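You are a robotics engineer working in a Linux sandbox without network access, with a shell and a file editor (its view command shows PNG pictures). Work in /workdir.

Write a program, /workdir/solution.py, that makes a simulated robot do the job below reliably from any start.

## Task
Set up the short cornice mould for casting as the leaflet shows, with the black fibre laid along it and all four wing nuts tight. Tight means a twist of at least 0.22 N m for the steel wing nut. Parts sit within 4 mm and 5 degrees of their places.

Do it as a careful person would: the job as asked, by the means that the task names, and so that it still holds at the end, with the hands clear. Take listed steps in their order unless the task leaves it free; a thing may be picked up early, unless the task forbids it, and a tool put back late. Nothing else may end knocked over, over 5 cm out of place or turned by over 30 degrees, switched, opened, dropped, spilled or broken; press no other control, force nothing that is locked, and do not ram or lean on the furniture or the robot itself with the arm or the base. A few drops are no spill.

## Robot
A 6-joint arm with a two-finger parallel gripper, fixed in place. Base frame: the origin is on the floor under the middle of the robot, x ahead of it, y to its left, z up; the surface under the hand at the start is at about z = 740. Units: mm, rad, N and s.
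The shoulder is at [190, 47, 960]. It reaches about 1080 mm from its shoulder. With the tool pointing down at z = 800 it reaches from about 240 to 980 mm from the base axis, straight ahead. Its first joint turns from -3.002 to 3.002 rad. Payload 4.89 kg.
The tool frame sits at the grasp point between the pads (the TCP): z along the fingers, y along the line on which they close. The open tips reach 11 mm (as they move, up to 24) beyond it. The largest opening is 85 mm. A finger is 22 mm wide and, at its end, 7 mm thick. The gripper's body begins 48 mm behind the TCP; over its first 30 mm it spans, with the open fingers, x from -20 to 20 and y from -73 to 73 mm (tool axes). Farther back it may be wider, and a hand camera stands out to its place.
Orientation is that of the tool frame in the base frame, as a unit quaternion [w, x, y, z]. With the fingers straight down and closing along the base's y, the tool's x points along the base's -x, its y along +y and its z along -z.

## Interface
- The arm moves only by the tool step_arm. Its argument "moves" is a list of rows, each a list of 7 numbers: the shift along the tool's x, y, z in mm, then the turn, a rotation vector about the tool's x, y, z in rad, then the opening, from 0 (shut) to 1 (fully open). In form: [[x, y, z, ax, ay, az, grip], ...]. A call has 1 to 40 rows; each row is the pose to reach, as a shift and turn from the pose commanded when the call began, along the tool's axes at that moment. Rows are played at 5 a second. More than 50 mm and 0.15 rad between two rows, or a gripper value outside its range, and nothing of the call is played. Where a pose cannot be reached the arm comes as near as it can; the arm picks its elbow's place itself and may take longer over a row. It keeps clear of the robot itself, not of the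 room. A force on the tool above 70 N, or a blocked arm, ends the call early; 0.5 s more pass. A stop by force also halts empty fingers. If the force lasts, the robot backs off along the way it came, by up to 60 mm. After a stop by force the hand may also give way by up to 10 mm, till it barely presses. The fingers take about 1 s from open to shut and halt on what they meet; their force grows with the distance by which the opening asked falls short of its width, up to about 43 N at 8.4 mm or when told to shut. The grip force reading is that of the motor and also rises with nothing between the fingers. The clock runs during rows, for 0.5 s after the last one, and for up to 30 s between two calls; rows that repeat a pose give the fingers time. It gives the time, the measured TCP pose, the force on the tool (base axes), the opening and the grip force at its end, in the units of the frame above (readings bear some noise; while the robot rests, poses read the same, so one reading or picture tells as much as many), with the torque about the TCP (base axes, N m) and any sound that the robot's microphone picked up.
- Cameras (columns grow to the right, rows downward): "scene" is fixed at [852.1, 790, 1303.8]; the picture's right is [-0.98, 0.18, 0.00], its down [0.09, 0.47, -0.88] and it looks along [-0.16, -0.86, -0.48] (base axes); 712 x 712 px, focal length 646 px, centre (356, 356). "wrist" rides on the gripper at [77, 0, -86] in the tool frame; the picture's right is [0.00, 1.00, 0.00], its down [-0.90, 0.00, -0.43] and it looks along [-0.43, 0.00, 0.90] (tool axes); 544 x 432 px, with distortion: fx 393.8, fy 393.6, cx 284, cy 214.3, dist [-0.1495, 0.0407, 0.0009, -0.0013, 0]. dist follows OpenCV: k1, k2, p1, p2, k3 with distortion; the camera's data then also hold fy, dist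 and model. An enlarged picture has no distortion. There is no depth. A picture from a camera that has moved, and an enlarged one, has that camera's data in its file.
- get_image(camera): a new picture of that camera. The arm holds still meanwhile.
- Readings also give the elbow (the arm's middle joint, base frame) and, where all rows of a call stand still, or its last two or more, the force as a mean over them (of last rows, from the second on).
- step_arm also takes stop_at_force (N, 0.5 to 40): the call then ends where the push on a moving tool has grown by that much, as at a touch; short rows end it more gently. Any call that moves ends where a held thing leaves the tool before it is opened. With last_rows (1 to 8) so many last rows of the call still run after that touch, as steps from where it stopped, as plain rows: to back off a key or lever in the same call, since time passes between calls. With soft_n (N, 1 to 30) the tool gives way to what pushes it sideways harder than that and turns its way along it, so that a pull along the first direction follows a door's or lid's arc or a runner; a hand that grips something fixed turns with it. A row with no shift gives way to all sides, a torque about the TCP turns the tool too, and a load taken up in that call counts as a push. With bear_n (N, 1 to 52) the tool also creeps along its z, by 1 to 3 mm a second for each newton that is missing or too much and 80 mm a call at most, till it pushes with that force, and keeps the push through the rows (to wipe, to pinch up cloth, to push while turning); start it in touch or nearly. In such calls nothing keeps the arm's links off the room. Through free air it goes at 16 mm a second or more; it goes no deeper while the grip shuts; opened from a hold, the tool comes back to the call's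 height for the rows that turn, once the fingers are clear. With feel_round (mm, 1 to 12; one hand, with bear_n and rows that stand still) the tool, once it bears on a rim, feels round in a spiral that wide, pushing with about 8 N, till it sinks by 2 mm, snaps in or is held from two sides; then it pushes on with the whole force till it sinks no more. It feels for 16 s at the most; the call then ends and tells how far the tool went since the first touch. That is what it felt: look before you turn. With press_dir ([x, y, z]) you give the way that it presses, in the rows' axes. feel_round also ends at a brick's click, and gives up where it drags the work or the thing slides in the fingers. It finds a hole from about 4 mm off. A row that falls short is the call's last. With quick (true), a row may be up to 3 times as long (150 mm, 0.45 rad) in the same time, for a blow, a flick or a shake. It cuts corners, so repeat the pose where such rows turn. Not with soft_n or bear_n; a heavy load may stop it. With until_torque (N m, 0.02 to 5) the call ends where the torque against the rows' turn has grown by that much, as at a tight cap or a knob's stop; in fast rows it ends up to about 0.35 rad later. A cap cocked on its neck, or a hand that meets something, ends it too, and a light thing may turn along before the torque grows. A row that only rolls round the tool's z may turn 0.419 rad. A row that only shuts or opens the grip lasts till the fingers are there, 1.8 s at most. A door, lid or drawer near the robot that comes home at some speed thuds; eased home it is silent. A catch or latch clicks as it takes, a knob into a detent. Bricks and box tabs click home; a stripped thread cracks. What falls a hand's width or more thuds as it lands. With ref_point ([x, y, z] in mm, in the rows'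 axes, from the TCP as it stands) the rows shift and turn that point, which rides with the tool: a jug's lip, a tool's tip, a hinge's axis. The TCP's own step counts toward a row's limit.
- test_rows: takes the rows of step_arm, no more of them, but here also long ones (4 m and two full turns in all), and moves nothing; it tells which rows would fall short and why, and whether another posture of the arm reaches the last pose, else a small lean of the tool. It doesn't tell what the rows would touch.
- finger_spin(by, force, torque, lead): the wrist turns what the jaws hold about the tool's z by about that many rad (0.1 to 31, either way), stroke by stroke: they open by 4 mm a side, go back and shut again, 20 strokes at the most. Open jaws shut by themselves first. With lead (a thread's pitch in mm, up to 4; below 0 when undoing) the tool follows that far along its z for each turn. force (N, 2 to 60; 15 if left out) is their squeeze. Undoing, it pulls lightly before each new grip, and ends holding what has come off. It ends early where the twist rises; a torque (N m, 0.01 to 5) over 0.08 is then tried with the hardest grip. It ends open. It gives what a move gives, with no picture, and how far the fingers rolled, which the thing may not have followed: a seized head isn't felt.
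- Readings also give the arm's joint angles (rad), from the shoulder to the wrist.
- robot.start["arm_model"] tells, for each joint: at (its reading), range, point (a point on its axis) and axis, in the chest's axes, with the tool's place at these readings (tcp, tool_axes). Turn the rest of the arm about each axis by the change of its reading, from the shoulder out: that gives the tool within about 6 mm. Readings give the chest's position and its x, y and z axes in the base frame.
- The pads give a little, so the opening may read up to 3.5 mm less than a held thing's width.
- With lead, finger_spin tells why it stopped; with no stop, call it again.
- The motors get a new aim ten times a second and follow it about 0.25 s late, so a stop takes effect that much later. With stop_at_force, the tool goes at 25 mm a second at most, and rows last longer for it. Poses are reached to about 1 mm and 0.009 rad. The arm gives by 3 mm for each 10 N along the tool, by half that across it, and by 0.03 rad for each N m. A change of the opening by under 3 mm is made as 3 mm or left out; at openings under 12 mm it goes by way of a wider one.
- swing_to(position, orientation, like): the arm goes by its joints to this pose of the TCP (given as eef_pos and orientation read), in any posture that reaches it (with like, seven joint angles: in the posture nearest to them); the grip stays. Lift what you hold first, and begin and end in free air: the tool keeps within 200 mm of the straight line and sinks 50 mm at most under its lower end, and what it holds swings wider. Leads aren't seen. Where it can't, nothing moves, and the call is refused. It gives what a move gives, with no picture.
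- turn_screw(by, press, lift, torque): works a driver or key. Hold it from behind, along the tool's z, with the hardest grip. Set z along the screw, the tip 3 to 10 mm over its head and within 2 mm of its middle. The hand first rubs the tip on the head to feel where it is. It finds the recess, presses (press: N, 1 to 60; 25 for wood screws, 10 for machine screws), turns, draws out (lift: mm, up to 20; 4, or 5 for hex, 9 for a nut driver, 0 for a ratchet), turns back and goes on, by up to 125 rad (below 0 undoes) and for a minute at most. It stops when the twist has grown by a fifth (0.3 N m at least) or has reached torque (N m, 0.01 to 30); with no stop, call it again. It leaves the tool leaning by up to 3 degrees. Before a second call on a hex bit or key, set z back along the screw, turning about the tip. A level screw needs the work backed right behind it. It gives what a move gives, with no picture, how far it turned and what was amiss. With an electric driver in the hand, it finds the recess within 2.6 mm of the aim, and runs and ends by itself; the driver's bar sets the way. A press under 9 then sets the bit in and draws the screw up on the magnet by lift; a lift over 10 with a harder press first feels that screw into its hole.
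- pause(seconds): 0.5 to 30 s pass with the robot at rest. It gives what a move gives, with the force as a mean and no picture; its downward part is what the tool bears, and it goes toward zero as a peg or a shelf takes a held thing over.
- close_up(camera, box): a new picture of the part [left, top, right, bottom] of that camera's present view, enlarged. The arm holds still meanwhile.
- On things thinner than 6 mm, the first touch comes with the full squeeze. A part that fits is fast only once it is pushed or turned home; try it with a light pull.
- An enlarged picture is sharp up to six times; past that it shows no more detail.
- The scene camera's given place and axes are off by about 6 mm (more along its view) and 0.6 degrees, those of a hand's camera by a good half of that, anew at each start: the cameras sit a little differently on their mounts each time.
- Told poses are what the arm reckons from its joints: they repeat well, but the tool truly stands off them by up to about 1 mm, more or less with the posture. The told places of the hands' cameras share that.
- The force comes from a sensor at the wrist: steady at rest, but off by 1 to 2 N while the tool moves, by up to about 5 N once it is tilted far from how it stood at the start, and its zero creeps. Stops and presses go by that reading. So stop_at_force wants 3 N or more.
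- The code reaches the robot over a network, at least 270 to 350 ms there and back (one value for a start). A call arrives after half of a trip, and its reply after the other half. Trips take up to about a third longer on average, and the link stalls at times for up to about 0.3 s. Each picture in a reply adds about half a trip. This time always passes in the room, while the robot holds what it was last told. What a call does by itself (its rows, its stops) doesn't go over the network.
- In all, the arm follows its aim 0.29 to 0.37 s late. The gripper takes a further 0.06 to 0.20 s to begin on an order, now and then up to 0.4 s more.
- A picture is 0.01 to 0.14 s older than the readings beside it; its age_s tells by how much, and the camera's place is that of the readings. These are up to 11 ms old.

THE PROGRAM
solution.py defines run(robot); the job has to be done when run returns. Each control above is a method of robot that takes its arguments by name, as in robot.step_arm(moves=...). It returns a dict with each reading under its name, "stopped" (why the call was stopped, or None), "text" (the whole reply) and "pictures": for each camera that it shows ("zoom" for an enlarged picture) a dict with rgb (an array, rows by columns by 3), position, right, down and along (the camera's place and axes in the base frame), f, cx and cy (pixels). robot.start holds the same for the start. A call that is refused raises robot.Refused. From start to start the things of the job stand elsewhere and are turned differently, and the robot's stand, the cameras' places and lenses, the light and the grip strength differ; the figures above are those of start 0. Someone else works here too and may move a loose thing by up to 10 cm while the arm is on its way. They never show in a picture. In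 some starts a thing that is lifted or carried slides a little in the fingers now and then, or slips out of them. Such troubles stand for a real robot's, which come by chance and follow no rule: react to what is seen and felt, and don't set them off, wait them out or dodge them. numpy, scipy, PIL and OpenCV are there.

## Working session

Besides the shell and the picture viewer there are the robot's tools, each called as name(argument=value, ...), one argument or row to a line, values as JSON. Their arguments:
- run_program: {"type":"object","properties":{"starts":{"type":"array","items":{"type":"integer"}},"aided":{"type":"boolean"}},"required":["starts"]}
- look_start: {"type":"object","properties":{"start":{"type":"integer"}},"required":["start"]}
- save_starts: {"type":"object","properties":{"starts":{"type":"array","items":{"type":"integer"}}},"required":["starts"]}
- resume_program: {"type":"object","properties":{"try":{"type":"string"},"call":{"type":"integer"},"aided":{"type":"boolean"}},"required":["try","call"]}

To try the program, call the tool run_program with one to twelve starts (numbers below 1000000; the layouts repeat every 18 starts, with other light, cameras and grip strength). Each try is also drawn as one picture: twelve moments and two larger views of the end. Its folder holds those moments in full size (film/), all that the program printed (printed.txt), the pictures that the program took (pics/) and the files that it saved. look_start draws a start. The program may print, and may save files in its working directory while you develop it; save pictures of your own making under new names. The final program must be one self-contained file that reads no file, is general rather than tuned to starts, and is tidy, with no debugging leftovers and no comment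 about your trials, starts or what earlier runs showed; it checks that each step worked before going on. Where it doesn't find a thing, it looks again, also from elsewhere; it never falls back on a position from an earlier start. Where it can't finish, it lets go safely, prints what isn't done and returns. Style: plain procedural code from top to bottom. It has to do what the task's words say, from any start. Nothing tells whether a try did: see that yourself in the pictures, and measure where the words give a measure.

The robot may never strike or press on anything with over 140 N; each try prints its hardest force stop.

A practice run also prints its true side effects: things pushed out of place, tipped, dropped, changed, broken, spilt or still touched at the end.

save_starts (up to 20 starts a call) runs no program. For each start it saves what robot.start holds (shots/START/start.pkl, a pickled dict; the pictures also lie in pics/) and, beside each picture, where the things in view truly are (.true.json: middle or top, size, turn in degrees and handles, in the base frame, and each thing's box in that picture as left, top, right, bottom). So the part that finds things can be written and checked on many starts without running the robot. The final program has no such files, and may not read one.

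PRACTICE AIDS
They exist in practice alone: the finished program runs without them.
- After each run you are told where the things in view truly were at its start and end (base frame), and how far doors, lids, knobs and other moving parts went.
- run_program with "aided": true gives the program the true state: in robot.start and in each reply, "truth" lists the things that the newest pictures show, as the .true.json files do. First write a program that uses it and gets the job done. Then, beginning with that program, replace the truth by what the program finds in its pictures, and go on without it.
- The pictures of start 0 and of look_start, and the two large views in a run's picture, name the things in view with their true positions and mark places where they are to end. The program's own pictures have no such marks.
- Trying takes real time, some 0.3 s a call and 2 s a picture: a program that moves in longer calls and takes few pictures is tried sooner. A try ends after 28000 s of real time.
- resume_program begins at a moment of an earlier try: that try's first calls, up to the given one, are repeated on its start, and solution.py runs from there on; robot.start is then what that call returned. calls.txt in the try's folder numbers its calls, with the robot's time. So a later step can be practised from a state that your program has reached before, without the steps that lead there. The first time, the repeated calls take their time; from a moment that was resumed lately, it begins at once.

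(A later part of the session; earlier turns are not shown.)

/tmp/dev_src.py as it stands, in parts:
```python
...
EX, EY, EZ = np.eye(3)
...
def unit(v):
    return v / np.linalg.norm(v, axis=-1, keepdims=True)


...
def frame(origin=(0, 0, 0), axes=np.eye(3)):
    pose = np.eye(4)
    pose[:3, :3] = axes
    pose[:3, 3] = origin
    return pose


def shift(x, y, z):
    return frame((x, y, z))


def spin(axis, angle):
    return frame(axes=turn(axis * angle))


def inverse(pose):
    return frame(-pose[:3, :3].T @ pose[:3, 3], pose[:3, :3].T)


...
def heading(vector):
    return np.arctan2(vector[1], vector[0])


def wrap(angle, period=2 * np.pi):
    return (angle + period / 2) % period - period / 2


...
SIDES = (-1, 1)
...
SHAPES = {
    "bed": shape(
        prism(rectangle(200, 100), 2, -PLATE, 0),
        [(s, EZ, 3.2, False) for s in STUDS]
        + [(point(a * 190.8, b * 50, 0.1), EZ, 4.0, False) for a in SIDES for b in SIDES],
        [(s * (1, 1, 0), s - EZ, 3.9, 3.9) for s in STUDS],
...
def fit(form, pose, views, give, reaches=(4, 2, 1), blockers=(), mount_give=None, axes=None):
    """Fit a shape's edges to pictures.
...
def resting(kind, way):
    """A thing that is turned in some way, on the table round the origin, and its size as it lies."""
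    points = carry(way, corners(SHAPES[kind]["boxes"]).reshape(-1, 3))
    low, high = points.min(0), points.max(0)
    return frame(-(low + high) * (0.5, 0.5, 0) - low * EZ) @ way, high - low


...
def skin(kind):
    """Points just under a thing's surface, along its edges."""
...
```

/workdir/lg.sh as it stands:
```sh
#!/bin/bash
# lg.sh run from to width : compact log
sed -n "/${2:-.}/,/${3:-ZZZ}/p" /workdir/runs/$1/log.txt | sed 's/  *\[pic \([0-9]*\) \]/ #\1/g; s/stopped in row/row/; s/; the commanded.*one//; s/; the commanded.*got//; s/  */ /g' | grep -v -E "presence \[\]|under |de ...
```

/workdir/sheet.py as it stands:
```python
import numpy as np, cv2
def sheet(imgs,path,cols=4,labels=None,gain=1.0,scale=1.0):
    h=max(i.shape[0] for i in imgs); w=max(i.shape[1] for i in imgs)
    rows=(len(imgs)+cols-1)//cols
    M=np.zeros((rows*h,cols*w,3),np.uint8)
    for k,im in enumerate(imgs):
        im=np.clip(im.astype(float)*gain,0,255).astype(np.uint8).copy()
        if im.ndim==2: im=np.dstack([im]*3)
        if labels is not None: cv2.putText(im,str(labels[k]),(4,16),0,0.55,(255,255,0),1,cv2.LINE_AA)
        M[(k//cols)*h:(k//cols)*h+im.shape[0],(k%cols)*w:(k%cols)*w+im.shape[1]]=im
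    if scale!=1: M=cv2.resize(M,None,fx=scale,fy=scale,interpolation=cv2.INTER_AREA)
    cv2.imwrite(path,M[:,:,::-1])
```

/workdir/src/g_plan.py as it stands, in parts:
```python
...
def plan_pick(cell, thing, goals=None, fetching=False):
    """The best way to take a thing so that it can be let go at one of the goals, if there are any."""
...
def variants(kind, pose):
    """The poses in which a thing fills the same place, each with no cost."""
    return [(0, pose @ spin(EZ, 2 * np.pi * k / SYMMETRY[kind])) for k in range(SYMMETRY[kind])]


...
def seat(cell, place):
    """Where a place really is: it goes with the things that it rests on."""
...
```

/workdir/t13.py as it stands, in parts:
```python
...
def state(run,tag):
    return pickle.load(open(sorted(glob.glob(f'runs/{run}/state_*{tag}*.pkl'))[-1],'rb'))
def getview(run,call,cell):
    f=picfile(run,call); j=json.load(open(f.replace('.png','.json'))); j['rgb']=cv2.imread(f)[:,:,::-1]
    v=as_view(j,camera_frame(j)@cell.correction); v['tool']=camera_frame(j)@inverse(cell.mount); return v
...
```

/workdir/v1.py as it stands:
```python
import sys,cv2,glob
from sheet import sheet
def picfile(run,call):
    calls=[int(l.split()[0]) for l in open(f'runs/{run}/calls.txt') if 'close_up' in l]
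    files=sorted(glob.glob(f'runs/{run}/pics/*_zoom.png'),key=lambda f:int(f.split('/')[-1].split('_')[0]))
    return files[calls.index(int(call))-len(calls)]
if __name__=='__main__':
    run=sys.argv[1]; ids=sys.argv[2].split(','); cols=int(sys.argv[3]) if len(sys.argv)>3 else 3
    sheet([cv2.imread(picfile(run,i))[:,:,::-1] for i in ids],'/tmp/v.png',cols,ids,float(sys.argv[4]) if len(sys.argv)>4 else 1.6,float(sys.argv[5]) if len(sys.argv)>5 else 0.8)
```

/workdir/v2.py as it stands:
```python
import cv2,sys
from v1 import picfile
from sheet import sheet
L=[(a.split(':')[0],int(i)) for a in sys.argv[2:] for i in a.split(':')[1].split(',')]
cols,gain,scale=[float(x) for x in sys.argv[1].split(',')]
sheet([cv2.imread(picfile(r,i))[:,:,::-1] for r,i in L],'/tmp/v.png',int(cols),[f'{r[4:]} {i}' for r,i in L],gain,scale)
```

```bash
cd /workdir && grep -E "^==|LOST|FAILED|STOPPED" runs/033_start81/log.txt | sed 's/  *\[pic \([0-9]*\) \]/ #\1/g; s/; the commanded.*//; s/  */ /g' | cut -c1-120
```

```text
== far_side_rule call 46 t=75 cpu=22
 STOPPED 56 stopped in row 4: the held thing left the tool
 LOST rule 0.0 [ -21.1 -213.3 67.7]
== near_side_rule call 151 t=329 cpu=36
 STOPPED 188 stopped in row 32: the force on the tool passed its limit at 80 N (the readings are from after the stop)
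== far_left_wing_nut call 229 t=512 cpu=47
 STOPPED 255 stopped in row 5: the held thing left the tool
 LOST nut 0.0 [454.8 -1.9 152.1]
== far_right_wing_nut call 377 t=822 cpu=52
== near_left_wing_nut call 491 t=1063 cpu=53
== near_right_wing_nut call 597 t=1287 cpu=54
== left_end_stop call 697 t=1503 cpu=55
== right_end_stop call 718 t=1542 cpu=56
== left_fibre_wad call 737 t=1577 cpu=56
== middle_fibre_wad call 760 t=1616 cpu=56
 STOPPED 791 stopped in row 4: the held thing left the tool
 LOST wad 27.2 [-359.4 -89.1 67. ]
== right_fibre_wad call 923 t=1945 cpu=67
== far_lath call 971 t=2025 cpu=68
== near_lath call 991 t=2063 cpu=69
== left_bridge call 1012 t=2101 cpu=69
== right_bridge call 1046 t=2169 cpu=73
== far_left_pin call 1065 t=2200 cpu=74
 STOPPED 1084 stopped in row 3: it sank and bears again, or is held from two sides
== near_left_pin call 1092 t=2258 cpu=80
== far_right_pin call 1115 t=2304 cpu=84
== near_right_pin call 1140 t=2353 cpu=88
 STOPPED 1381 stopped in row 4: the held thing left the tool
 LOST bridge 0.0 [ 480.3 -129.9 16.6]
== left_fibre_wad call 1458 t=3014 cpu=140
== far_lath call 1491 t=3060 cpu=140
== near_lath call 1511 t=3098 cpu=141
== left_bridge call 1531 t=3133 cpu=141
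== right_bridge call 1556 t=3177 cpu=142
 STOPPED 1565 stopped in row 4: the held thing left the tool
 LOST bridge 0.0 [-441.4 -170.5 67.8]
 STOPPED 1641 stopped in row 4: the held thing left the tool
 LOST bridge 0.0 [-429.9 -179.5 154.5]
FAILED right bridge
```

```bash
cd /workdir && cat > t26.py <<'EOF'
import glob,re,numpy as np
for f in sorted(glob.glob('runs/03[1-9]_*/log.txt')+glob.glob('runs/0[4-9]*/log.txt')):
    L=open(f).read().split('\n'); out=[]
    for i,l in enumerate(L):
        m=re.search(r'LOST (\w+) ([\d.]+) \[(.*?)\]',l)
        if m:
            p=np.array(m.group(3).split(),float)
            pk=[x for x in L[:i] if 'pick '+m.group(1) in x][-1]; q=np.array(re.search(r'at \[(.*?)\]',pk).group(1).split(),float)
            s=None
            for x in L[i+1:]:
                if 'pick ' in x or '==' in x: break
                mm=re.search(r'seen ([\d.]+) \[(.*?)\] up \[(.*?)\]',x)
                if mm and (s is None or float(mm.group(1))>s[0]): s=(float(mm.group(1)),np.array(mm.group(2).split(),float),mm.group(3))
            print(f[5:-8],m.group(1),'w',m.group(2),'from pick',round(np.linalg.norm((p-q)[:2])),'z',round(p[2]+18),'->',s and (s[0],'d',round(np.linalg.norm((s[1]-p)[:2])),s[1].round().tolist(),s[2]))
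EOF
python3 t26.py
```

```text
031_start60 wad w 25.9 from pick 212 z 131 -> (0.7, 'd', 85, [-374.0, 62.0, -15.0], '0.12, -0.15, 0.98')
031_start67 nut w 0.0 from pick 2 z 92 -> (0.69, 'd', 1043, [-662.0, 226.0, 46.0], '0.24, -0.52, 0.82')
031_start69 nut w 0.0 from pick 102 z 151 -> (0.71, 'd', 735, [-343.0, 131.0, 1.0], '0.97, -0.25, -0.01')
033_start73 nut w 0.0 from pick 1 z 94 -> (0.92, 'd', 12, [579.0, -222.0, -6.0], '0.0, -0.86, -0.5')
033_start73 nut w 0.0 from pick 1 z 91 -> (0.94, 'd', 46, [420.0, -89.0, -6.0], '0.0, -0.86, -0.51')
033_start73 lath w 0.0 from pick 1 z 85 -> (0.91, 'd', 1, [276.0, -42.0, -18.0], '0.0, 0.05, 1.0')
033_start75 nut w 14.0 from pick 108 z 72 -> (0.91, 'd', 150, [-121.0, -223.0, -6.0], '0.0, 0.86, -0.5')
033_start75 pin w 0.0 from pick 1 z 85 -> (0.93, 'd', 1, [328.0, -185.0, -17.0], '0.0, -0.0, 1.0')
033_start75 pin w 0.0 from pick 1 z 85 -> (0.86, 'd', 8, [513.0, -63.0, -15.0], '0.97, -0.21, 0.14')
033_start79 pin w 0.0 from pick 149 z 102 -> None
033_start79 pin w 0.0 from pick 147 z 103 -> (0.89, 'd', 43, [285.0, -34.0, -13.0], '-0.88, -0.48, 0.01')
033_start79 pin w 0.0 from pick 1 z 85 -> (0.96, 'd', 44, [403.0, 164.0, 27.0], '-0.0, -0.0, -1.0')
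033_start81 rule w 0.0 from pick 1 z 86 -> (0.84, 'd', 13, [-23.0, -200.0, -2.0], '-0.0, 1.0, 0.01')
033_start81 nut w 0.0 from pick 28 z 170 -> (0.84, 'd', 42, [486.0, -30.0, -8.0], '0.0, -0.87, -0.49')
033_start81 wad w 27.2 from pick 2 z 85 -> (0.5, 'd', 4, [-356.0, -91.0, -8.0], '-0.04, -0.29, 0.96')
033_start81 bridge w 0.0 from pick 451 z 35 -> (0.99, 'd', 4, [484.0, -130.0, -18.0], '-0.0, 0.0, 1.0')
033_start81 bridge w 0.0 from pick 2 z 86 -> (0.96, 'd', 26, [-436.0, -145.0, -9.0], '-0.0, 1.0, -0.01')
033_start81 bridge w 0.0 from pick 2 z 172 -> (0.86, 'd', 145, [-479.0, -43.0, -9.0], '0.0, 1.0, -0.0')
033_start85 rule w 0.0 from pick 1 z 86 -> (0.86, 'd', 1, [-0.0, -141.0, -5.0], '0.0, 0.88, 0.47')
033_start86 nut w 0.0 from pick 105 z 155 -> (0.8, 'd', 91, [492.0, -177.0, -7.0], '-0.01, 0.87, -0.5')
033_start86 wad w 27.6 from pick 519 z 109 -> (0.74, 'd', 2, [102.0, 2.0, 32.0], '-0.02, -0.02, 1.0')
```

```bash
cd /workdir && ./lg.sh 033_start81 "== near_side" "== far_left_wing" 150 | grep -v -E "recognise|SLID|grooves" | head -42
```

```text
== near_side_rule call 151 t=329 cpu=36
 fetch rule True
 pick rule cost 14.6 at [ -38.5 -120. 24.5] open 50 lean 0.0 G [-8.4 -0. -8.8] [0.5 0. 0.9]
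 refit rule 1.0 [-0.3 0.4 0.1] [ 0. -0.2 -0.3]
 down True [0.2 0.1 0.7] [ 0.1 -0.2 0.1]
 shut 30.0 37.8 [ 0.6 -0.2 0.5]
 #161 in hand rule 1.0 [0.8 0.5 0. ] [-0.6 4.5 9.4] w 30.0
 #163 in hand rule 1.0 [1.1 0.1 1.1] [ -0.4 -24.1 -4.9] w 30.0
 #165 in hand rule 0.98 [0.5 0.2 1. ] [-0.4 1.9 -2.4] w 30.0
 lower 0.3 [-0.1 -0.2 -0.4] [-0.2 -1. -0.8] [0.1 0.2 0.2] False
 fetch rule True
 pick rule cost 14.7 at [ 540.7 -149.5 162. ] open 50 lean 0.0 G [-8.4 -0. -3. ] [0.5 0. 0.9]
 refit rule 1.0 [ 0.4 -0.6 -1.1] [-28.6 0.1 -0.7]
 down True [ 0.1 -0.5 0.2] [-0.7 -0.9 1.7]
 shut 30.0 38.2 [-0.7 -1. 2.1]
 #177 in hand rule 0.92 [0. 0.3 0.3] [-0.4 15.1 6. ] w 30.0
 #179 in hand rule 0.97 [0. 0.2 0.1] [-0.3 8.8 -1.9] w 30.0
 #181 in hand rule 1.0 [ 0. 0.2 -0.3] [-0.2 -3.1 -2.7] w 30.0
 lower 0.3 [-0.2 -0.2 -0.5] [-0.4 -1. -0.6] [0.1 0.2 0.2] False
 pick rule cost 14.3 at [ 540.6 -189.5 162. ] open 50 lean -0.66 G [-12.8 0. 48.7] [ 0.8 0. -0.6]
 route short by -14.055568101238832 [12.4 22. ]
 STOPPED 188 row 32: the force on the tool passed its limit at 80 N (the readings are from after the stop)
 retire row 32: the force on the tool passed its limit at 80 N (the readings are from after the stop)
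 look again rule
 drift 1.3 25
 #191 #193 #195 suspect [218. -55.4 43.8] 0.6
 seen 0.46 [258.1 -60.3 83.8] up [-0.34, 0.12, -0.93] yaw 160
 suspect [ 550.8 -187.8 160.7] 0.59
 seen 0.87 [ 572.1 -160.1 162. ] up [1.0, 0.0, 0.0] yaw -9
 pick rule cost 4.0 at [ 572.1 -160.1 162. ] open 50 lean 0.0 G [ 8.4 0. 45. ] [-0.5 0. -0.9]
 refit rule 0.86 [-0.5 -1.2 -0.7] [-17. -0.2 0.6]
 down True [-0.3 0.3 0.4] [-0.4 -1.1 1.7]
 shut 30.0 38.0 [-0.9 -1.3 2.1]
 #215 in hand rule 0.86 [-0.6 0.3 0.8] [-6.6 8.6 -4.3] w 30.0
 #217 in hand rule 1.0 [-0.8 0.1 0.4] [-2.4 -8. 1.2] w 30.0
 #219 in hand rule 1.0 [ 0.2 -0. -0.7] [ -0.1 -12. 3.4] w 30.0
 aligned [-0.1 0.2 55.9] [ 1.3 -3.1 -0. ]
 lower -1.5 [-0. 0.9 20. ] [ 1. 0.1 -2.2] [-0.1 0. -0. ] True
 lower 0 [0.3 1. 1.1] [2.6 1.1 0.3] [-0.1 -0.1 -0.2] False
 #227 #229 inspect near side rule 0.9 [-0.4 0.7 0.2] [ 0.1 -0.1 -0.1]
== far_left_wing_nut call 229 t=512 cpu=47
```

```bash
cd /workdir && ./lg.sh 033_start81 "== middle_fibre" "== right_fibre" 150 | grep -v -E "recognise|SLID|grooves" | head -60
```

```text
== middle_fibre_wad call 760 t=1616 cpu=56
 pick wad cost 1.4 at [-437.8 8.1 -17.7] open 60 lean 0.0 G [-6.3 0. 26.7] [-0.2 0. -1. ]
 #763 refit wad 0.9 [0.2 1.8 0.4] [-0. -0.2 1.1]
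 down True [-0. -0.4 -0.1] [ 0.7 -0.5 0.7]
 shut 31.6 15.2 [ 0.6 -0.3 1.9]
 #767 in hand wad 0.88 [ 0.6 0.3 -0.5] [ -1.8 -24.6 31. ] w 31.6
 in hand wad 0.86 [ 0.5 0.3 -0. ] [ -1.8 -31.6 32.2] w 31.6
 #770 in hand wad 0.92 [-1.2 0.7 2.1] [-4.2 13.8 5.7] w 31.6
 #772 in hand wad 0.96 [-0.1 0.1 0.1] [-0.4 5.4 -0.5] w 31.6
 #774 in hand wad 1.0 [-0. 0. 0.1] [-0.2 -0.7 1.2] w 31.6
 aligned [-0.2 0.3 7.2] [-3.3 -1.8 2.7]
 #777 in hand wad 0.94 [-0.1 0. -0. ] [-0.2 4.8 -2.9] w 31.6
 #779 in hand wad 0.96 [-0.1 0. 0.2] [-0.1 2.2 0.1] w 31.6
 lower 0.3 [-0.1 -0.1 4. ] [ 0.7 -0.2 0.1] [ 0. 0.1 -0.1] True
 pick wad cost 1.0 at [-360.1 -90.6 -18. ] open 60 lean 0.0 G [-9. 0. 25.1] [ 0. 0. -1.]
 #785 refit wad 0.92 [ 1.7 -0.2 0.5] [-0.1 -0.7 0.1]
 down True [-0.1 0.2 -0. ] [ 0.6 -0.4 0.2]
 shut 31.6 15.2 [ 0.8 -0.4 1.4]
 #789 in hand wad 0.91 [-1.4 0.6 1.1] [-4.6 -0.8 -5.2] w 31.6
 in hand wad 0.89 [ 0. 0.3 -0.7] [-1.8 -8.8 4.2] w 31.6
 STOPPED 791 row 4: the held thing left the tool
 SOUND 791 heard: thud
 LOST wad 27.2 [-359.4 -89.1 67. ]
 look again wad
 #794 #796 #798 suspect [-362.5 -86.1 15.6] 0.75
 seen 0.37 [-353.7 -85. -5. ] up [-0.04, -0.58, 0.81] yaw 47
 #806 #808 #810 #812 #814 #816 #818 #820 #822 #824 suspect [-374.5 -86.1 16.2] 0.8
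 seen 0.39 [-369.2 -81. 5.4] up [0.2, 0.08, 0.98] yaw 117
 #832 #834 #836 #838 #840 #842 #844 #846 #848 #850 suspect [-357.7 -93.3 11.6] 0.77
 seen 0.5 [-356.2 -90.7 -8.2] up [-0.04, -0.29, 0.96] yaw 85
 suspect [-223.5 -277.3 15.2] 0.68
 seen 0.31 [-226.4 -275.1 3.9] up [0.02, 0.33, 0.94] yaw -171
 suspect [ 164.4 -271.9 17.8] 0.59
 seen 0.35 [ 167.8 -261.7 10.7] up [0.05, 0.06, 1.0] yaw 20
 suspect [ -9.5 -275.7 3. ] 0.58
 seen 0.3 [ -10.3 -277.7 1.6] up [0.13, -0.27, 0.95] yaw 118
 pick wad cost 1.1 at [-356.2 -90.7 -8.2] open 60 lean 0.0 G [-9. 0. 25.1] [ 0. 0. -1.]
 #877 refit wad 0.81 [-1.1 4.4 1.1] [ 9. 63.3 -209. ]
 down True [ 0.2 -0.6 -0.6] [ 1.8 -0.7 -0.4]
 shut 26.8 0.0 [ 1.4 -0.6 0.3]
 retire None
 look again wad
 #887 #889 #891 suspect [-362.1 -87.5 0.3] 0.74
 seen 0.85 [-354.4 -87.5 -17.8] up [0.02, -0.02, 1.0] yaw 75
 pick wad cost 1.1 at [-354.6 -87.6 -17.9] open 60 lean 0.0 G [-9. 0. 25.1] [ 0. 0. -1.]
 #900 refit wad 0.9 [0.2 0.1 0.5] [ 0. -0.6 -1.1]
 down True [-0.1 -0.1 0.4] [ 1.1 -0.7 0.3]
 shut 31.6 15.0 [ 1. -0.5 0.7]
 #904 in hand wad 0.95 [-1.7 0.6 1.3] [-3.3 30.6 -4.3] w 31.6
 in hand wad 0.93 [-1.1 0.6 0.4] [-3.4 44.7 -5.9] w 31.6
 #907 in hand wad 0.93 [-0.1 0.6 -0.7] [-3. 42.9 -5.4] w 31.6
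 #909 in hand wad 0.95 [-0.1 0.1 0.1] [-0.3 3.9 0.1] w 31.6
 #911 in hand wad 0.98 [-0.1 0. 0.1] [-0. 3.2 -2.2] w 31.6
 aligned [-0.4 0.2 6.9] [-2.1 1.5 -0.1]
 lower -1.5 [-0.4 0.3 2.2] [ 1. -0.2 1.1] [ 0. 0.1 -0. ] True
 #915 #917 inspect middle fibre wad 0.91 [-0.6 0.2 1.2] [ 1.7 -1.3 1. ]
 #918 #920 inspect left fibre wad 0.98 [ 1.9 -0.9 2.3] [-0.9 0.9 1. ]
 #921 #923 inspect middle fibre wad 0.94 [-0.1 0.2 2.3] [-0.5 -0.7 0.7]
== right_fibre_wad call 923 t=1945 cpu=67
```

```bash
cd /workdir && ./lg.sh 033_start81 "== far_side" "== near_side" 150 | grep -v -E "recognise|SLID|grooves|in hand|down True|shut" | head -42;  ./lg.sh 033_start81 "== near_right_pin" "ZZZ" 140 | grep -v -E "recognise|SLID|grooves|in hand|down True|shut|refit|aligned" | head -100
```

```text
== far_side_rule call 46 t=75 cpu=22
 pick rule cost 1.6 at [ -21.6 -213.2 -16.8] open 50 lean 0.0 G [ 0. 0. 42.7] [ 0. 0. -1.]
 refit rule 0.99 [ 0.9 -0.2 -0.1] [-0.1 0.5 -1.1]
 STOPPED 56 row 4: the held thing left the tool
 LOST rule 0.0 [ -21.1 -213.3 67.7]
 look again rule
 #59 #61 #63 suspect [ -15.1 -178.1 -18.1] 0.8
 seen 0.84 [ -23. -200.4 -2.5] up [-0.0, 1.0, 0.01] yaw -178
 fetch rule False
 pick rule cost 6.1 at [ -38.2 -141.2 -16.9] open 50 lean -0.3 G [ 0. 0. 48.7] [ 0. 0. -1.]
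 #71 presence [('rule', 0.5)]
 refit rule 0.44 [ 0. -1.7 0. ] [ 0.3 0.2 37. ]
 look again rule
 #74 #76 #78 suspect [ -38.1 -119.2 24.3] 0.79
 seen 0.97 [ -38.4 -120.1 24.5] up [-0.0, -0.0, -1.0] yaw 2
 fetch rule True
 pick rule cost 16.0 at [ -23. -200.4 -2.4] open 54 lean 0.0 G [-7.7 22.6 21. ] [ 0.5 -0.9 0. ]
 refit rule 0.83 [2.4 0.1 0. ] [ 0.3 -2.7 1.1]
 lower 0.3 [-0.4 0.2 0.5] [-1.4 -1.1 0.6] [-0.2 0.2 0.1] False
 pick rule cost 3.7 at [ 585.6 -217.1 162. ] open 50 lean 0.0 G [-8.4 0. 45. ] [ 0.5 0. -0.9]
 refit rule 0.89 [ 1. -2.1 1.3] [-37.3 0.2 3.2]
 aligned [-0.3 -0.2 55. ] [-0.8 6. -0.1]
 lower 6.0 [-0.1 -0.1 5.6] [ 0.1 0.3 -1.7] [-0.1 -0.1 0. ] False
 #126 #128 inspect far side rule 0.88 [ 0.5 -0.6 0.1] [0. 0.1 0. ]
 pick rule cost 3.2 at [-0.5 75.6 0.1] open 50 lean 0.0 G [ 0. 0. 48.7] [ 0. 0. -1.]
 refit rule 0.89 [-1.1 -0. 0. ] [ 0.1 -0.4 1.9]
 aligned [ 0.4 0.1 55.2] [ 2.5 -3.8 1.7]
 lower -1.5 [-0.7 0.6 46.9] [ 1.1 -1.4 -3. ] [-0. 0.1 -0.1] True
 felt [-0.5 0.7 -0. ] [-0.2 -4.7 0. ] chest axes: [[1.0, 0.0, 0.0001], [0.0, 1.0, 0.0002], [-0.0001, -0.0002, 1.0]]
 #149 #151 inspect far side rule 0.95 [ 1.2 0.4 -0. ] [-0.1 -0.1 0. ]
== near_side_rule call 151 t=329 cpu=36
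== near_right_pin call 1140 t=2353 cpu=88
 pick pin cost 2.2 at [353.4 43.7 -8.9] open 34 lean 0.0 G [-2. 2.3 60. ] [ 0.1 -0.1 -1. ]
 lower 2.0 [-0.2 -0.5 1.9] [ 0.7 -0.3 0.9] [ 0. 0. -0.] False
 #1161 #1163 inspect near right pin 0.95 [-1.2 -0.3 -0.2] [-0. -0. -0.]
 #1164 #1166 inspect left fibre wad 0.96 [ 1.5 -1.9 2.8] [-3. 1.5 1.1]
 fetch pin True
 pick pin cost 1.3 at [ 48.8 -20.3 39.8] open 34 lean 0.0 G [ 0. 0. 58.5] [ 0. 0. -1.]
 lower 0.3 [ 0.5 -0.3 2.8] [0.9 0. 1.4] [-0. 0.1 -0. ] True
 look again pin
 #1188 #1190 #1192 suspect [ 266.7 -204.4 -16.6] 0.57
 seen 0.95 [ 279.5 -207.9 -18.8] up [-0.0, -0.0, 1.0] yaw -101
 fetch pin True
 pick pin cost 1.3 at [48.3 19.5 39.8] open 34 lean 0.0 G [ 0. 0. 58.5] [ 0. 0. -1.]
 lower 0.3 [-0.6 0.1 1.6] [0.9 0.6 0.4] [-0.1 0.1 -0. ] True
 look again pin
 #1221 #1223 #1225 suspect [-322.5 -52.5 -17.4] 0.61
 seen 0.97 [-320.8 -49.1 -18.8] up [0.01, -0.0, 1.0] yaw -171
 fetch pin True
 pick pin cost 1.2 at [-52. -19. 39.8] open 34 lean 0.0 G [ 0. 0. 58.5] [ 0. 0. -1.]
 lower 0.3 [ 0.4 -0.2 7.6] [0.9 0.2 0.9] [-0. 0. 0.] True
 look again pin
 #1255 #1257 #1259 suspect [-271.1 -203.6 -16.8] 0.58
 seen 0.94 [-283.1 -206. -18.8] up [0.0, -0.0, 1.0] yaw 99
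 fetch pin True
 pick pin cost 2.5 at [-50.4 20.6 38.2] open 34 lean 0.0 G [ 0. 0. 62.5] [ 0. 0. -1.]
 look again pin
 #1272 #1274 #1276 suspect [-66. 12.1 49.8] 0.56
 seen 0.69 [-50.2 34.3 54.2] up [0.2, -0.39, 0.9] yaw 149
 #1284 #1286 #1288 #1290 #1292 #1294 #1296 #1298 #1300 #1302 suspect [-60.5 19.9 107. ] 0.68
 seen 0.68 [-50.2 31.5 53.3] up [0.27, -0.25, 0.93] yaw 131
 #1310 #1312 #1314 #1316 #1318 #1320 #1322 #1324 #1326 #1328 suspect [-38.5 27.8 113.6] 0.62
 seen 0.72 [-53.4 3.5 112.1] up [0.33, -0.38, -0.86] yaw 30
 fetch pin True
 pick pin cost 12.7 at [-53.4 3.5 112.1] open 33.97198393053814 lean 0.0 G [ 3.2 -3.7 19. ] [-0.3 0.4 0.9]
 lower 0.3 [-3.6 -1.3 -5.1] [-0.3 -0.4 2.4] [-0.2 0.1 0. ] True
 look again pin
 #1356 #1358 #1360 suspect [-354.4 -79.1 -14. ] 0.81
 seen 0.92 [-354.4 -78.4 -16.7] up [0.74, -0.66, 0.14] yaw -123
 fetch bridge True
 pick bridge cost 1.9 at [48.9 0.3 42.2] open 30 lean 0.0 G [ 0. 0. 37.9] [ 0. 0. -1.]
 STOPPED 1381 row 4: the held thing left the tool
 LOST bridge 0.0 [ 480.3 -129.9 16.6]
 look again bridge
 #1385 #1387 #1389 suspect [ 485.6 -129.9 -15.5] 0.69
 seen 0.99 [ 484.3 -130.4 -18.3] up [-0.0, 0.0, 1.0] yaw 49
 fetch bridge True
 pick bridge cost 1.5 at [-51.9 1.5 42.4] open 30 lean 0.0 G [ 0. 0. 37.9] [ 0. 0. -1.]
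 lower 0.3 [-0.4 0.5 0.8] [1.2 0. 1.7] [ 0. 0.1 -0. ] False
 fetch lath True
 pick lath cost 4.0 at [ -1.1 -40.7 35.9] open 19 lean 0.0 G [20. 0. 28.5] [ 0. 0. -1.]
 lower 0.3 [-0.1 1.3 0.9] [ 0.5 0.7 -0.2] [-0.1 0. 0. ] False
 fetch lath True
 pick lath cost 4.2 at [ 0. 41.2 35.9] open 21 lean 0.0 G [ 0. 0. 33.5] [ 0. 0. -1.]
 lower 0.3 [-0.2 0.2 1.2] [0. 1.3 2.1] [-0.4 -0.2 0. ] False
 #1453 #1455 inspect middle fibre wad 0.95 [-0.1 -1. 2.2] [-1.7 -0.8 0.9]
 #1456 #1458 inspect right fibre wad 0.96 [-0.6 1.1 1.6] [-0.3 0.8 0.1]
== left_fibre_wad call 1458 t=3014 cpu=140
 pick wad cost 1.2 at [-98.5 -1.9 34.3] open 60 lean 0.0 G [-9. 0. 25.1] [ 0. 0. -1.]
 lower -1.5 [ 0.7 -0.4 3.3] [1. 1. 1.2] [-0.1 0.1 0. ] True
 #1480 #1482 inspect left fibre wad 0.96 [-1.8 -0.1 1.3] [0.9 1.3 0.4]
 #1483 #1485 inspect left fibre wad 0.97 [-1.5 0. 1.7] [-1.1 2.6 -0. ]
 #1486 #1488 inspect middle fibre wad 0.97 [-0.4 -0.7 2.1] [-0.7 -0.4 0.8]
 #1489 #1491 inspect right fibre wad 0.94 [-0.8 1.2 1.9] [-0.2 -0.4 -0.1]
== far_lath call 1491 t=3060 cpu=140
 pick lath cost 1.7 at [-239.9 -170.3 -18. ] open 34 lean 0.0 G [ 0. 0. 28.5] [ 0. 0. -1.]
 lower -1.5 [ 0.6 -0.3 -1.1] [0.6 0.6 2.2] [-0.3 -0.2 0. ] False
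 #1509 #1511 inspect far lath 0.99 [-1.6 -0.2 -0.1] [0.1 0. 0.1]
== near_lath call 1511 t=3098 cpu=141
 pick lath cost 1.8 at [ 240.4 -171.3 -18. ] open 34 lean 0.0 G [20. 0. 28.5] [ 0. 0. -1.]
 lower -1.5 [-0. 0.4 -0.9] [0.4 0.8 1.9] [-0.3 -0.2 -0. ] False
 #1529 #1531 inspect near lath 0.96 [-2.4 0.8 -0.1] [0. 0. 0.1]
== left_bridge call 1531 t=3133 cpu=141
 pick bridge cost 1.0 at [ 484.4 -130.4 -18.3] open 38 lean 0.0 G [ 0. 0. 37.9] [ 0. 0. -1.]
 lower -1.5 [ 0.3 -0.8 0.8] [0.7 0.8 0.7] [-0.1 0.1 0. ] True
 #1554 #1556 inspect left bridge 0.98 [1.1 0.3 0.1] [ 0.1 -0. 0.1]
== right_bridge call 1556 t=3177 cpu=142
 pick bridge cost 1.0 at [-439.7 -170.6 -18. ] open 38 lean 0.0 G [ 0. 0. 37.9] [ 0. 0. -1.]
 STOPPED 1565 row 4: the held thing left the tool
 LOST bridge 0.0 [-441.4 -170.5 67.8]
 look again bridge
 #1568 #1570 #1572 suspect [-435.5 -145. -10.6] 0.73
 seen 0.96 [-436.5 -145. -9.3] up [-0.0, 1.0, -0.01] yaw 149
 fetch bridge True
 pick bridge cost 14.7 at [-436.5 -145. -9.4] open 34 lean 0.0 G [-8.7 19.2 23. ] [ 0.5 -0.9 0. ]
 lower 0.3 [-0.2 -0.2 -0. ] [-1.2 -0.6 1.8] [0. 0.1 0.1] False
 fetch bridge True
 pick bridge cost 15.4 at [-429.2 -180.5 69. ] open 34 lean 0.0 G [-8.7 19.2 23. ] [ 0.5 -0.9 0. ]
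 lower 0.3 [-0.1 -0.5 -0.1] [-1.1 -0.3 1.9] [0. 0. 0.1] False
 fetch bridge True
 pick bridge cost 15.4 at [-429. -180.4 69. ] open 34 lean 0.0 G [-8.7 19.2 23. ] [ 0.5 -0.9 0. ]
 lower 0.3 [-0.2 -0.2 -0.3] [-0.5 0.2 2.3] [-0.1 0.1 -0. ] False
 fetch bridge True
 pick bridge cost 15.4 at [-429.1 -180.8 69. ] open 34 lean 0.0 G [-8.7 19.2 23. ] [ 0.5 -0.9 0. ]
 STOPPED 1641 row 4: the held thing left the tool
 LOST bridge 0.0 [-429.9 -179.5 154.5]
 look again bridge
 #1645 #1647 #1649 suspect [-479.3 -45.2 -9.1] 0.75
 seen 0.86 [-478.9 -43.1 -9. ] up [0.0, 1.0, -0.0] yaw 79
 fetch bridge True
 pick bridge cost 14.7 at [-478.9 -43.1 -9. ] open 34 lean 0.0 G [-8.7 19.2 23. ] [ 0.5 -0.9 0. ]
```

```bash
cd /workdir && cat > t27.py <<'EOF'
import glob,re,sys,numpy as np
from collections import Counter
R=sys.argv[1]
for f in sorted(glob.glob(f'runs/{R}_*/log.txt')):
    T=open(f).read()
    tw=[float(x) for x in re.findall(r'stroke .*? twist ([\d.-]+)',T) if float(x)>0]
    hub=[float(x) for x in re.findall(r'hub ([\d.]+)',T)]
    c={k:len(re.findall(k,T)) for k in ('LOST','look again','retire','not caught','fetch ','route short','drift','felt','raised','stroke')}
    print(f[9:-8],'twist',tw,'hub',hub and (min(hub),max(hub)),{k:v for k,v in c.items() if v})
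EOF
python3 t27.py 033; grep -h -B1 -A3 "route short" runs/033*/log.txt | grep "route short"; ./lg.sh 033_start75 "== near_left_wing" "== near_right_wing" 150 | grep -v -E "recognise|SLID|grooves|hub|stroke" | head -40
```

```text
start72 twist [0.44, 0.47, 0.55, 0.43] hub (14.0, 15.3) {'look again': 3, 'retire': 1, 'fetch ': 5, 'drift': 6, 'stroke': 32}
start73 twist [0.49, 0.43, 0.54, 0.42] hub (14.0, 15.1) {'LOST': 3, 'look again': 8, 'retire': 2, 'fetch ': 3, 'drift': 4, 'felt': 1, 'stroke': 32}
start74 twist [0.46, 0.45, 0.42, 0.43] hub (14.1, 15.2) {'drift': 1, 'felt': 2, 'stroke': 32}
start75 twist [0.48, 0.46, 0.42, 0.47] hub (14.0, 15.1) {'LOST': 3, 'look again': 3, 'not caught': 2, 'drift': 5, 'stroke': 32}
start76 twist [0.45, 0.47, 0.47, 0.5] hub (14.0, 15.2) {'fetch ': 1, 'drift': 6, 'felt': 1, 'stroke': 32}
start77 twist [0.48, 0.45, 0.42, 0.47] hub (14.8, 15.1) {'look again': 3, 'fetch ': 3, 'drift': 5, 'stroke': 32}
start79 twist [0.46, 0.59, 0.43, 0.43] hub (14.8, 15.1) {'LOST': 3, 'look again': 8, 'retire': 2, 'fetch ': 3, 'route short': 1, 'drift': 3, 'felt': 2, 'raised': 1, 'stroke': 32}
start81 twist [0.46, 0.43, 0.49, 0.44] hub (14.0, 15.2) {'LOST': 6, 'look again': 15, 'retire': 2, 'fetch ': 22, 'route short': 2, 'drift': 8, 'felt': 2, 'raised': 1, 'stroke': 32}
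start85 twist [0.42, 0.48, 0.43, 0.51] hub (14.8, 15.2) {'LOST': 1, 'look again': 2, 'retire': 1, 'fetch ': 2, 'drift': 4, 'felt': 1, 'stroke': 32}
start86 twist [0.45, 0.46, 0.42, 0.46] hub (14.8, 15.1) {'LOST': 2, 'look again': 3, 'drift': 3, 'raised': 2, 'stroke': 32}
start87 twist [0.45, 0.45, 0.43, 0.49] hub (14.0, 15.2) {'drift': 7, 'felt': 1, 'stroke': 32}
start88 twist [0.48, 0.46, 0.42, 0.55] hub (14.0, 15.2) {'drift': 4, 'felt': 1, 'stroke': 32}
    route short by -0.277547574914621 [14.4 22. ]
    route short by -14.055568101238832 [12.4 22. ]
      [pic 1117 ]    route short by -2.563948910141704 [22. 22.]
== near_left_wing_nut call 306 t=611 cpu=24
 pick nut cost 3.2 at [ 406.1 -112.4 -10.7] open 61 lean 0.0 G [-0. 16.3 15.1] [ 0. -1. -0.]
 drift 2.9 10
 #309 refit nut 0.98 [-0.8 0.4 -0.6] [-0.3 16.6 0.1]
 down True [ 0.7 0.1 -0.1] [-0.5 0.2 0.1]
 shut 40.9 36.3 [-0.3 0.2 0.1]
 #315 in hand nut 0.98 [-0.3 1.2 0.7] [-16.1 -1.6 0.4] w 40.9
 in hand nut 0.98 [-0.3 0.3 -0.1] [-16.5 -1.4 0.4] w 40.9
 #318 in hand nut 0.96 [-0.2 0.1 -0.3] [-19.9 -2.2 -0.1] w 40.9
 #320 in hand nut 0.97 [-0.1 0.1 0.1] [-2.6 1.1 1.1] w 40.9
 #322 in hand nut 0.97 [-0. 0.1 0.1] [-1.8 0.6 0.6] w 40.9
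 lower 0.3 [-0.2 0.1 0.5] [ 2.5 -2.3 0.5] [0.1 0.1 0.1] False
 pick nut cost 2.4 at [ 0.2 -75. 42. ] open 57 lean 0.0 G [ 0. 0. 29.5] [ 0. 0. -1.]
 #327 presence [('nut', 0.49)]
 #328 refit nut 0.96 [0.1 2.9 0.4] [0.1 0.2 3.9]
 down True [ 0. -0.2 -1.1] [-0.5 -0.3 -0.3]
 shut 40.9 35.6 [-0.4 -0.2 -0.2]
 #333 in hand nut 0.98 [-0.3 -1.1 1. ] [ 9.8 -1.7 -1.1] w 40.9
 in hand nut 0.99 [-0.3 -0.5 -0. ] [10.3 -1.6 -1.2] w 40.9
 #336 in hand nut 0.99 [-0.3 -0.5 -0.1] [ 8.9 -0.9 -1.6] w 40.9
 #338 in hand nut 0.98 [-0.8 0.1 1. ] [ -3.2 37.8 -25.6] w 40.9
 #340 in hand nut 0.98 [-0.1 -0.1 0.2] [ 3.7 5.2 -1.2] w 40.9
 nut over [-0. -0.4 6.4] j6 -2.838
 lower -4 [-0.1 -0.5 1.4] [ 0.3 -0.7 0.4] [0.1 0. 0. ] True
 pressed 1.4279366276576866 [ 0.3 -0.7 0.5]
 turned [-0.4 0.9 -0.5] [-0.6 -0.3 -0.2] [ 0. -0.1 -0. ]
 pull 1.6518771029702748 [-0.2 -0.9 -0.5]
 pull 2.4518771029702293 [-0.3 -0.6 -0.5]
 pull 3.551877102970252 [-0.6 -0.4 -0.1]
 not caught None
 #352 in hand nut 0.61 [-1.3 2.2 1.7] [ 33.9 12. -45.1] w 39.2
 nut over [-0.7 -0.2 6.1] j6 -2.882
 lower -4 [0.8 0.2 0.9] [-0.1 -0.2 0.3] [-0. 0. -0.] True
 pressed 0.8738440837696544 [-0. 0.1 2.1]
 turned [-0.3 2.1 -0.9] [-0.9 0.5 -0.1] [ 0. -0.1 -0. ]
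 pull 1.142277530450201 [-0.5 -0. -0.4]
 pull 2.042277530450292 [-0.3 0.1 -0.8]
 pull 3.042277530450292 [ 0. 0.1 -0.8]
 not caught None
 STOPPED 363 row 12: the held thing left the tool
```

```bash
cd /workdir && python3 v2.py 4,1.6,0.6 033_start81:800,802,804,877
```

```text
(no output)
```

View /tmp/v.png

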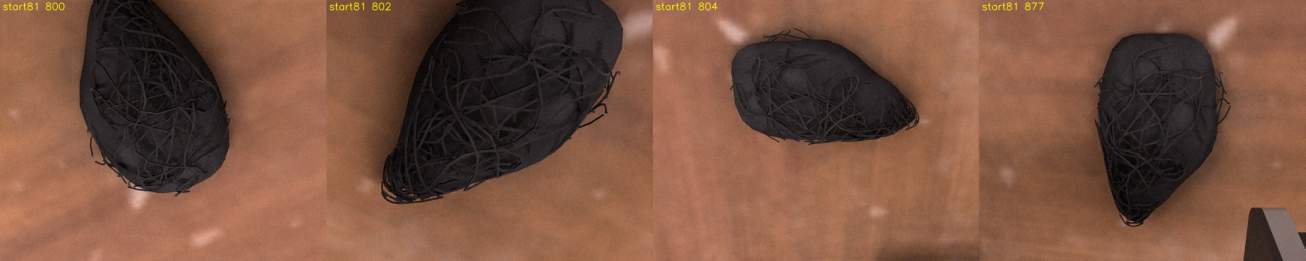

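```bash
cd /workdir && ./lg.sh 033_start75 "== near_left_wing" "== near_right_wing" 150 | grep -v -E "recognise|SLID|grooves|hub|stroke" | sed -n 41,50p; grep -h -A3 "nut over" runs/033*/log.txt | grep -E "lower|turned" | sed 's/  */ /g' | awk '{ if ($1=="lower") {a=$0} else print substr(a,1,32), "|", substr($0,1,45)}' | head -52; ls runs/033_start75/film
```

```text
 LOST nut 14.0 [-107.3 -74.1 53.8]
 drift 0.8 332
 drift 1.5 15
 #369 in hand nut 0.67 [ 0.9 -3. -2. ] [-368.9 -24.3 -38.3] w 14.0
 #371 in hand nut 0.68 [ 0.1 0.1 -0.3] [ 0.6 1.2 -0.4] w 14.0
 lower 0.3 [-0.8 0.5 7.2] [-0.4 0.6 0.6] [-0.1 -0.1 0. ] True
 look again nut
 #377 #379 #381 suspect [-121.6 -223.3 -7.8] 0.89
 seen 0.91 [-120.9 -223. -6.3] up [0.0, 0.86, -0.5] yaw -44
 pick nut cost 6.8 at [-120.9 -223. -6.3] open 61 lean 0.0 G [ 0. 16.5 3.4] [-0. -0.9 0.3]
 lower -4 [-0.1 0.1 0.4] [-0.3 - |  turned [-0.2 -0.1 -0.8] [-4.2 0.5 2.8] [ 0. 
 lower -4 [-0.5 0.3 1. ] [-0.5 - |  turned [-0.5 -0.4 -0.6] [-0.1 3.4 0.6] [ 0.3
 lower -4 [-0.1 0.4 0.3] [-0.9 - |  turned [-0.2 0.6 -1.8] [0.1 0.2 0.1] [ 0.1 -
 lower -4 [-0.8 0.3 0.6] [-0.3 - |  turned [-0.7 0.2 -0.7] [0.4 0.7 3. ] [ 0. -0
 lower -4 [-1.2 -0.6 1. ] [ 2.8  |  turned [ 1.2 0.5 -0.5] [ 3.8 -2.5 0.2] [-0.1
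 lower -4 [-0.8 -0.6 -0.1] [ 1.2 |  turned [ 0.5 0.5 -1.5] [-0.1 0.1 0.5] [-0.1 
 lower -4 [1. 1. 0.7] [ 3.9 1.9  |  turned [ 1.1 1.4 -0.9] [ 5.6 -1.8 -0.5] [-0.
 lower -4 [-0.1 0.3 1.4] [ 1.9 0 |  turned [ 0.6 1.1 -0.2] [3. 1.5 0.6] [0. 0.3 
 lower -4 [-0.1 0.5 1.2] [-0.5 - |  turned [-0. -0.9 -0.8] [1.1 2. 0.3] [ 0. -0.
 lower -4 [-0.2 -0.5 0.4] [-0.4  |  turned [-0.7 -0.6 -1.7] [ 0.2 -0.3 -0.2] [-0
 lower -4 [0. 0.1 1.4] [-1. -0.3 |  turned [ 0.3 -0.1 0.1] [-0.2 0.7 0.7] [-0. -
 lower -4 [0.8 0. 0.8] [-1.6 -0. |  turned [-0.8 -0. -0.8] [0.7 0.5 0.3] [-0.2 -
 lower -4 [0.5 0.4 0.5] [0.7 0.5 |  turned [ 0.3 0.4 -1.8] [ 0.7 -0.5 0.5] [0.1 
 lower -4 [-0.1 0.4 0.3] [ 0.3 0 |  turned [-0.3 0.5 -1.1] [-0.3 -0.5 3.2] [-0. 
 lower -4 [-0.1 -0.5 1.4] [ 0.3  |  turned [-0.4 0.9 -0.5] [-0.6 -0.3 -0.2] [ 0.
 lower -4 [0.8 0.2 0.9] [-0.1 -0 |  turned [-0.3 2.1 -0.9] [-0.9 0.5 -0.1] [ 0. 
 lower -4 [-0.6 -0.4 2.2] [-0.1  |  turned [0.5 1.4 0.1] [2. 1.6 0.3] [ 0. -0.1 
 lower -4 [ 0.3 -0.8 1.2] [ 0. - |  turned [ 0.2 1.4 -0.5] [ 4.5 -1.2 -0.9] [0.1
 lower -4 [ 0.6 -0.1 1.1] [-0.4  |  turned [ 0.4 0. -0.2] [-0.3 -0.4 2.5] [ 0. -
 lower -4 [-0.4 0.6 0.8] [0. 0.3 |  turned [ 0.2 -0.4 -0.6] [-0. 0.1 0.1] [-0. -
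 lower -4 [-0.7 0.1 1. ] [ 0.5 - |  turned [ 0.8 0.4 -0.5] [-2.4 -2.2 0.5] [-0.2
 lower -4 [-0. -0.3 2.1] [-2.1 - |  turned [0. 0.6 0.5] [-2.1 -2.7 0.6] [-0.1 -0
 lower -4 [-0.9 -0.4 1. ] [ 0.1  |  turned [ 0.8 -0. -0.6] [1.1 0.1 2.9] [-0. 0.
 lower -4 [ 0.4 -0. -0. ] [0.1 0 |  turned [ 0.4 -0.1 -1.5] [0.8 2.7 2.4] [0.2 0
 lower -4 [0.8 0.5 1.3] [-0.2 -0 |  turned [ 1. 0.9 -0.2] [ 3.9 -0.5 1.5] [-0. 0
 lower -4 [0.1 0.7 0.8] [ 1.6 1. |  turned [ 0.5 0.9 -0.6] [ 3.4 2.1 -0. ] [-0. 
 lower -4 [-0.5 0.4 1. ] [0.7 0. |  turned [ 0.5 -0.6 -0.3] [-3.5 -1.2 3.2] [0. 
 lower -4 [0.1 0.1 1.5] [-0.4 0. |  turned [-0.1 -0.8 -0.2] [-2.3 3.7 0.5] [-0.1
 lower -4 [ 0.2 -0.2 0.9] [ 0.9  |  turned [ 0.9 -0. -0.5] [ 1.7 -3.3 -0.5] [-0.
 lower -4 [0.5 0.1 1.7] [ 0.7 -0 |  turned [ 0.1 0.1 -0.2] [-0.1 -0.8 0.2] [0. 0
 lower -4 [-2.1 -0.6 0.1] [ 4. - |  turned [ 2.2 1. -1.9] [ 3.7 -5.3 0.9] [-0. -
 lower -4 [0.9 0.7 1.7] [ 0.9 -3 |  turned [ 1.6 0.3 -0.7] [ 1. -6.1 1.6] [-0. -
 lower -4 [1.9 1.3 1.1] [ 3.9 -0 |  turned [ 1.8 1.8 -1. ] [ 6.2 -0.4 -0.1] [0. 
 lower -4 [0.9 1.1 1.6] [1.7 0.2 |  turned [ 1.3 1.3 -0.6] [ 4.2 -2.1 -0.3] [-0.
 lower -4 [-1.2 -0.7 1.7] [ 2.3  |  turned [0.8 0.6 0.2] [ 2.9 -2.6 2.1] [-0.1 -
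 lower -4 [0.7 0.6 1.1] [ 0.3 0. |  turned [ 0.4 0.4 -0.4] [ 1.2 -0.6 -0.3] [0.1
 lower -4 [1.2 1.1 0.6] [ 1.9 0. |  turned [ 1.1 1. -1. ] [ 3.4 -0.1 -0.7] [-0.1
 lower -4 [0.4 1. 0.8] [ 3.5 1.2 |  turned [ 0.6 1.1 -0.6] [ 3.5 -0.2 0.1] [-0.1
 lower -4 [0.6 0.1 1.1] [0.2 0.7 |  turned [ 0.3 -0.1 -0.4] [-0.6 -0.2 2.7] [-0.
 lower -4 [ 0.2 -0.2 0.3] [0.1 0 |  turned [-0.2 -0.3 -0.9] [-1.2 3.2 3.1] [-0.1
 lower -4 [-0.6 0.2 0.1] [-0.3 0 |  turned [ 0.9 0.1 -1.7] [ 0.1 -0.2 0.3] [-0. 
 lower -4 [-0.1 0.1 0.3] [-0.4 - |  turned [ 0.3 0.3 -1.2] [3.5 0.2 2.5] [-0.1 -
 lower -4 [ 0.5 -0. 0.6] [-0.4 - |  turned [ 0.5 -0.4 -0.9] [-0.7 -4.9 2.5] [ 0.
 lower -4 [ 0.2 -0.6 0.8] [-0.5  |  turned [-0.1 -0.4 -0.8] [ 0.2 -2.8 1.9] [0.1
 lower -4 [0.4 0.4 0.7] [-0.6 -0 |  turned [ 0.6 0.7 -0.4] [ 0.6 -0.6 -0.3] [0.1
 lower -4 [-0.3 -0.2 0.6] [-0.8  |  turned [ 0. 0.3 -0.9] [-0.7 0.2 -0. ] [-0. -
 lower -4 [1.6 0.6 2. ] [-1.9 -2 |  turned [0.9 0.6 0.1] [-2.7 -3.7 1. ] [-0.1 0
 lower -4 [1. 0.1 0.8] [ 0.5 -2. |  turned [ 0.7 0.1 -0.6] [-2.2 -2.5 -0.3] [-0.
 lower -4 [1.5 0.5 1.5] [ 0.9 -3 |  turned [ 1.6 0.9 -0.7] [-1. -3.6 -1.7] [ 0.2
 lower -4 [0.6 1.1 0.7] [ 2.2 -2 |  turned [ 1.1 1.2 -0.9] [ 2.8 -2.2 -0.6] [ 0.
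00_0s.png
01_49s.png
02_121s.png
03_196s.png
04_314s.png
05_486s.png
06_676s.png
07_886s.png
08_1092s.png
09_1350s.png
10_1662s.png
11_1947s.png
```

```bash
cd /workdir && cat > t28.py <<'EOF'
from t13 import *
cell,places,n=state('033_start81','right_bridge')
t=[t for t in cell.things if t.kind=='bridge' and not t.placed][0]; t.odd=True
pl=[p for p in places if p.name=='right bridge'][0]
for side in SIDES:
  out=[]
  for yaw in np.arange(12)*np.pi/6:
    t.pose=cell.bed.pose@shift(-440,-170,-18)@spin(EZ,yaw)@resting('bridge',spin(EY,side*np.pi/2))[0]
    inward=unit((cell.pivots[0]-t.pose[:3,3])*(1,1,0))
    t0=time.time(); p=plan_pick(cell,t,variants('bridge',seat(cell,pl))); q=plan_pick(cell,t)
    out.append(f'{np.degrees(wrap(heading(t.pose[:3,2])-heading(inward))):.0f}:{p and round(p.cost,1)}/{q and round(q.cost,1)}')
  print(side,*out,time.time()-t0)
cell,places,n=state('033_start81','middle_fibre')
t=min([t for t in cell.things if t.kind=='wad'],key=lambda t:np.linalg.norm((inverse(cell.bed.pose)@t.pose)[:2,3]-(-437,8)))
V=[getview('033_start81',c,cell) for c in (800,802,804,826,828,830)]
c=frame(skin('wad').mean(0)); res=[]
for roll in np.arange(8)*np.pi/4:
  for yaw in np.radians([45,75,105,225,255,285]):
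    way=spin(EZ,yaw)@spin(EX,roll); pose=cell.bed.pose@shift(-360,-88,-18)@resting('wad',way)[0]
    p,s,_=fit(SHAPES['wad'],pose,V,(4,4,4,.2,.2,.2),(8,5,3,2,1)); res.append((s,np.degrees(roll),(inverse(cell.bed.pose)@p)))
for s,r,p in sorted(res,key=lambda o:-o[0])[:8]: print(round(s,2),r,p[:3,3],p[2,:3],round(np.degrees(heading(p[:3,0]))))
EOF
python3 t28.py
```

```text
-1 -137:7.7/7.6 -107:3.1/2.9 -77:3.0/2.9 -47:3.0/2.9 -17:3.0/2.8 12:3.0/2.9 41:3.0/2.9 71:3.0/2.9 101:3.1/2.9 131:6.8/6.6 162:None/None -168:None/None 0.41860437393188477
1 41:3.0/2.9 71:3.0/2.9 101:3.1/2.9 131:6.8/6.6 162:None/None -168:None/None -137:7.7/7.6 -107:3.1/2.9 -77:3.0/2.9 -47:3.0/2.9 -17:3.0/2.8 12:3.0/2.9 0.06948542594909668
0.89 0.0 [-359.25  -86.77  -18.59] [-0.03 -0.04  1.  ] 76
0.85 0.0 [-359.2   -86.55  -18.07] [ 0.01 -0.02  1.  ] 75
0.85 315.0 [-359.13  -86.57  -18.04] [ 0.   -0.03  1.  ] 75
0.85 0.0 [-359.21  -86.57  -18.09] [ 0.   -0.02  1.  ] 75
0.74 135.0 [-360.29  -85.27   -8.01] [ 0.08  0.08 -0.99] 77
0.73 45.0 [-359.79  -85.99  -17.84] [-0.06  0.19  0.98] 77
0.72 225.0 [-359.99  -86.86   -8.82] [ 0.12 -0.1  -0.99] 77
0.69 180.0 [-360.09  -85.8    -9.18] [ 0.16 -0.   -0.99] 76
```

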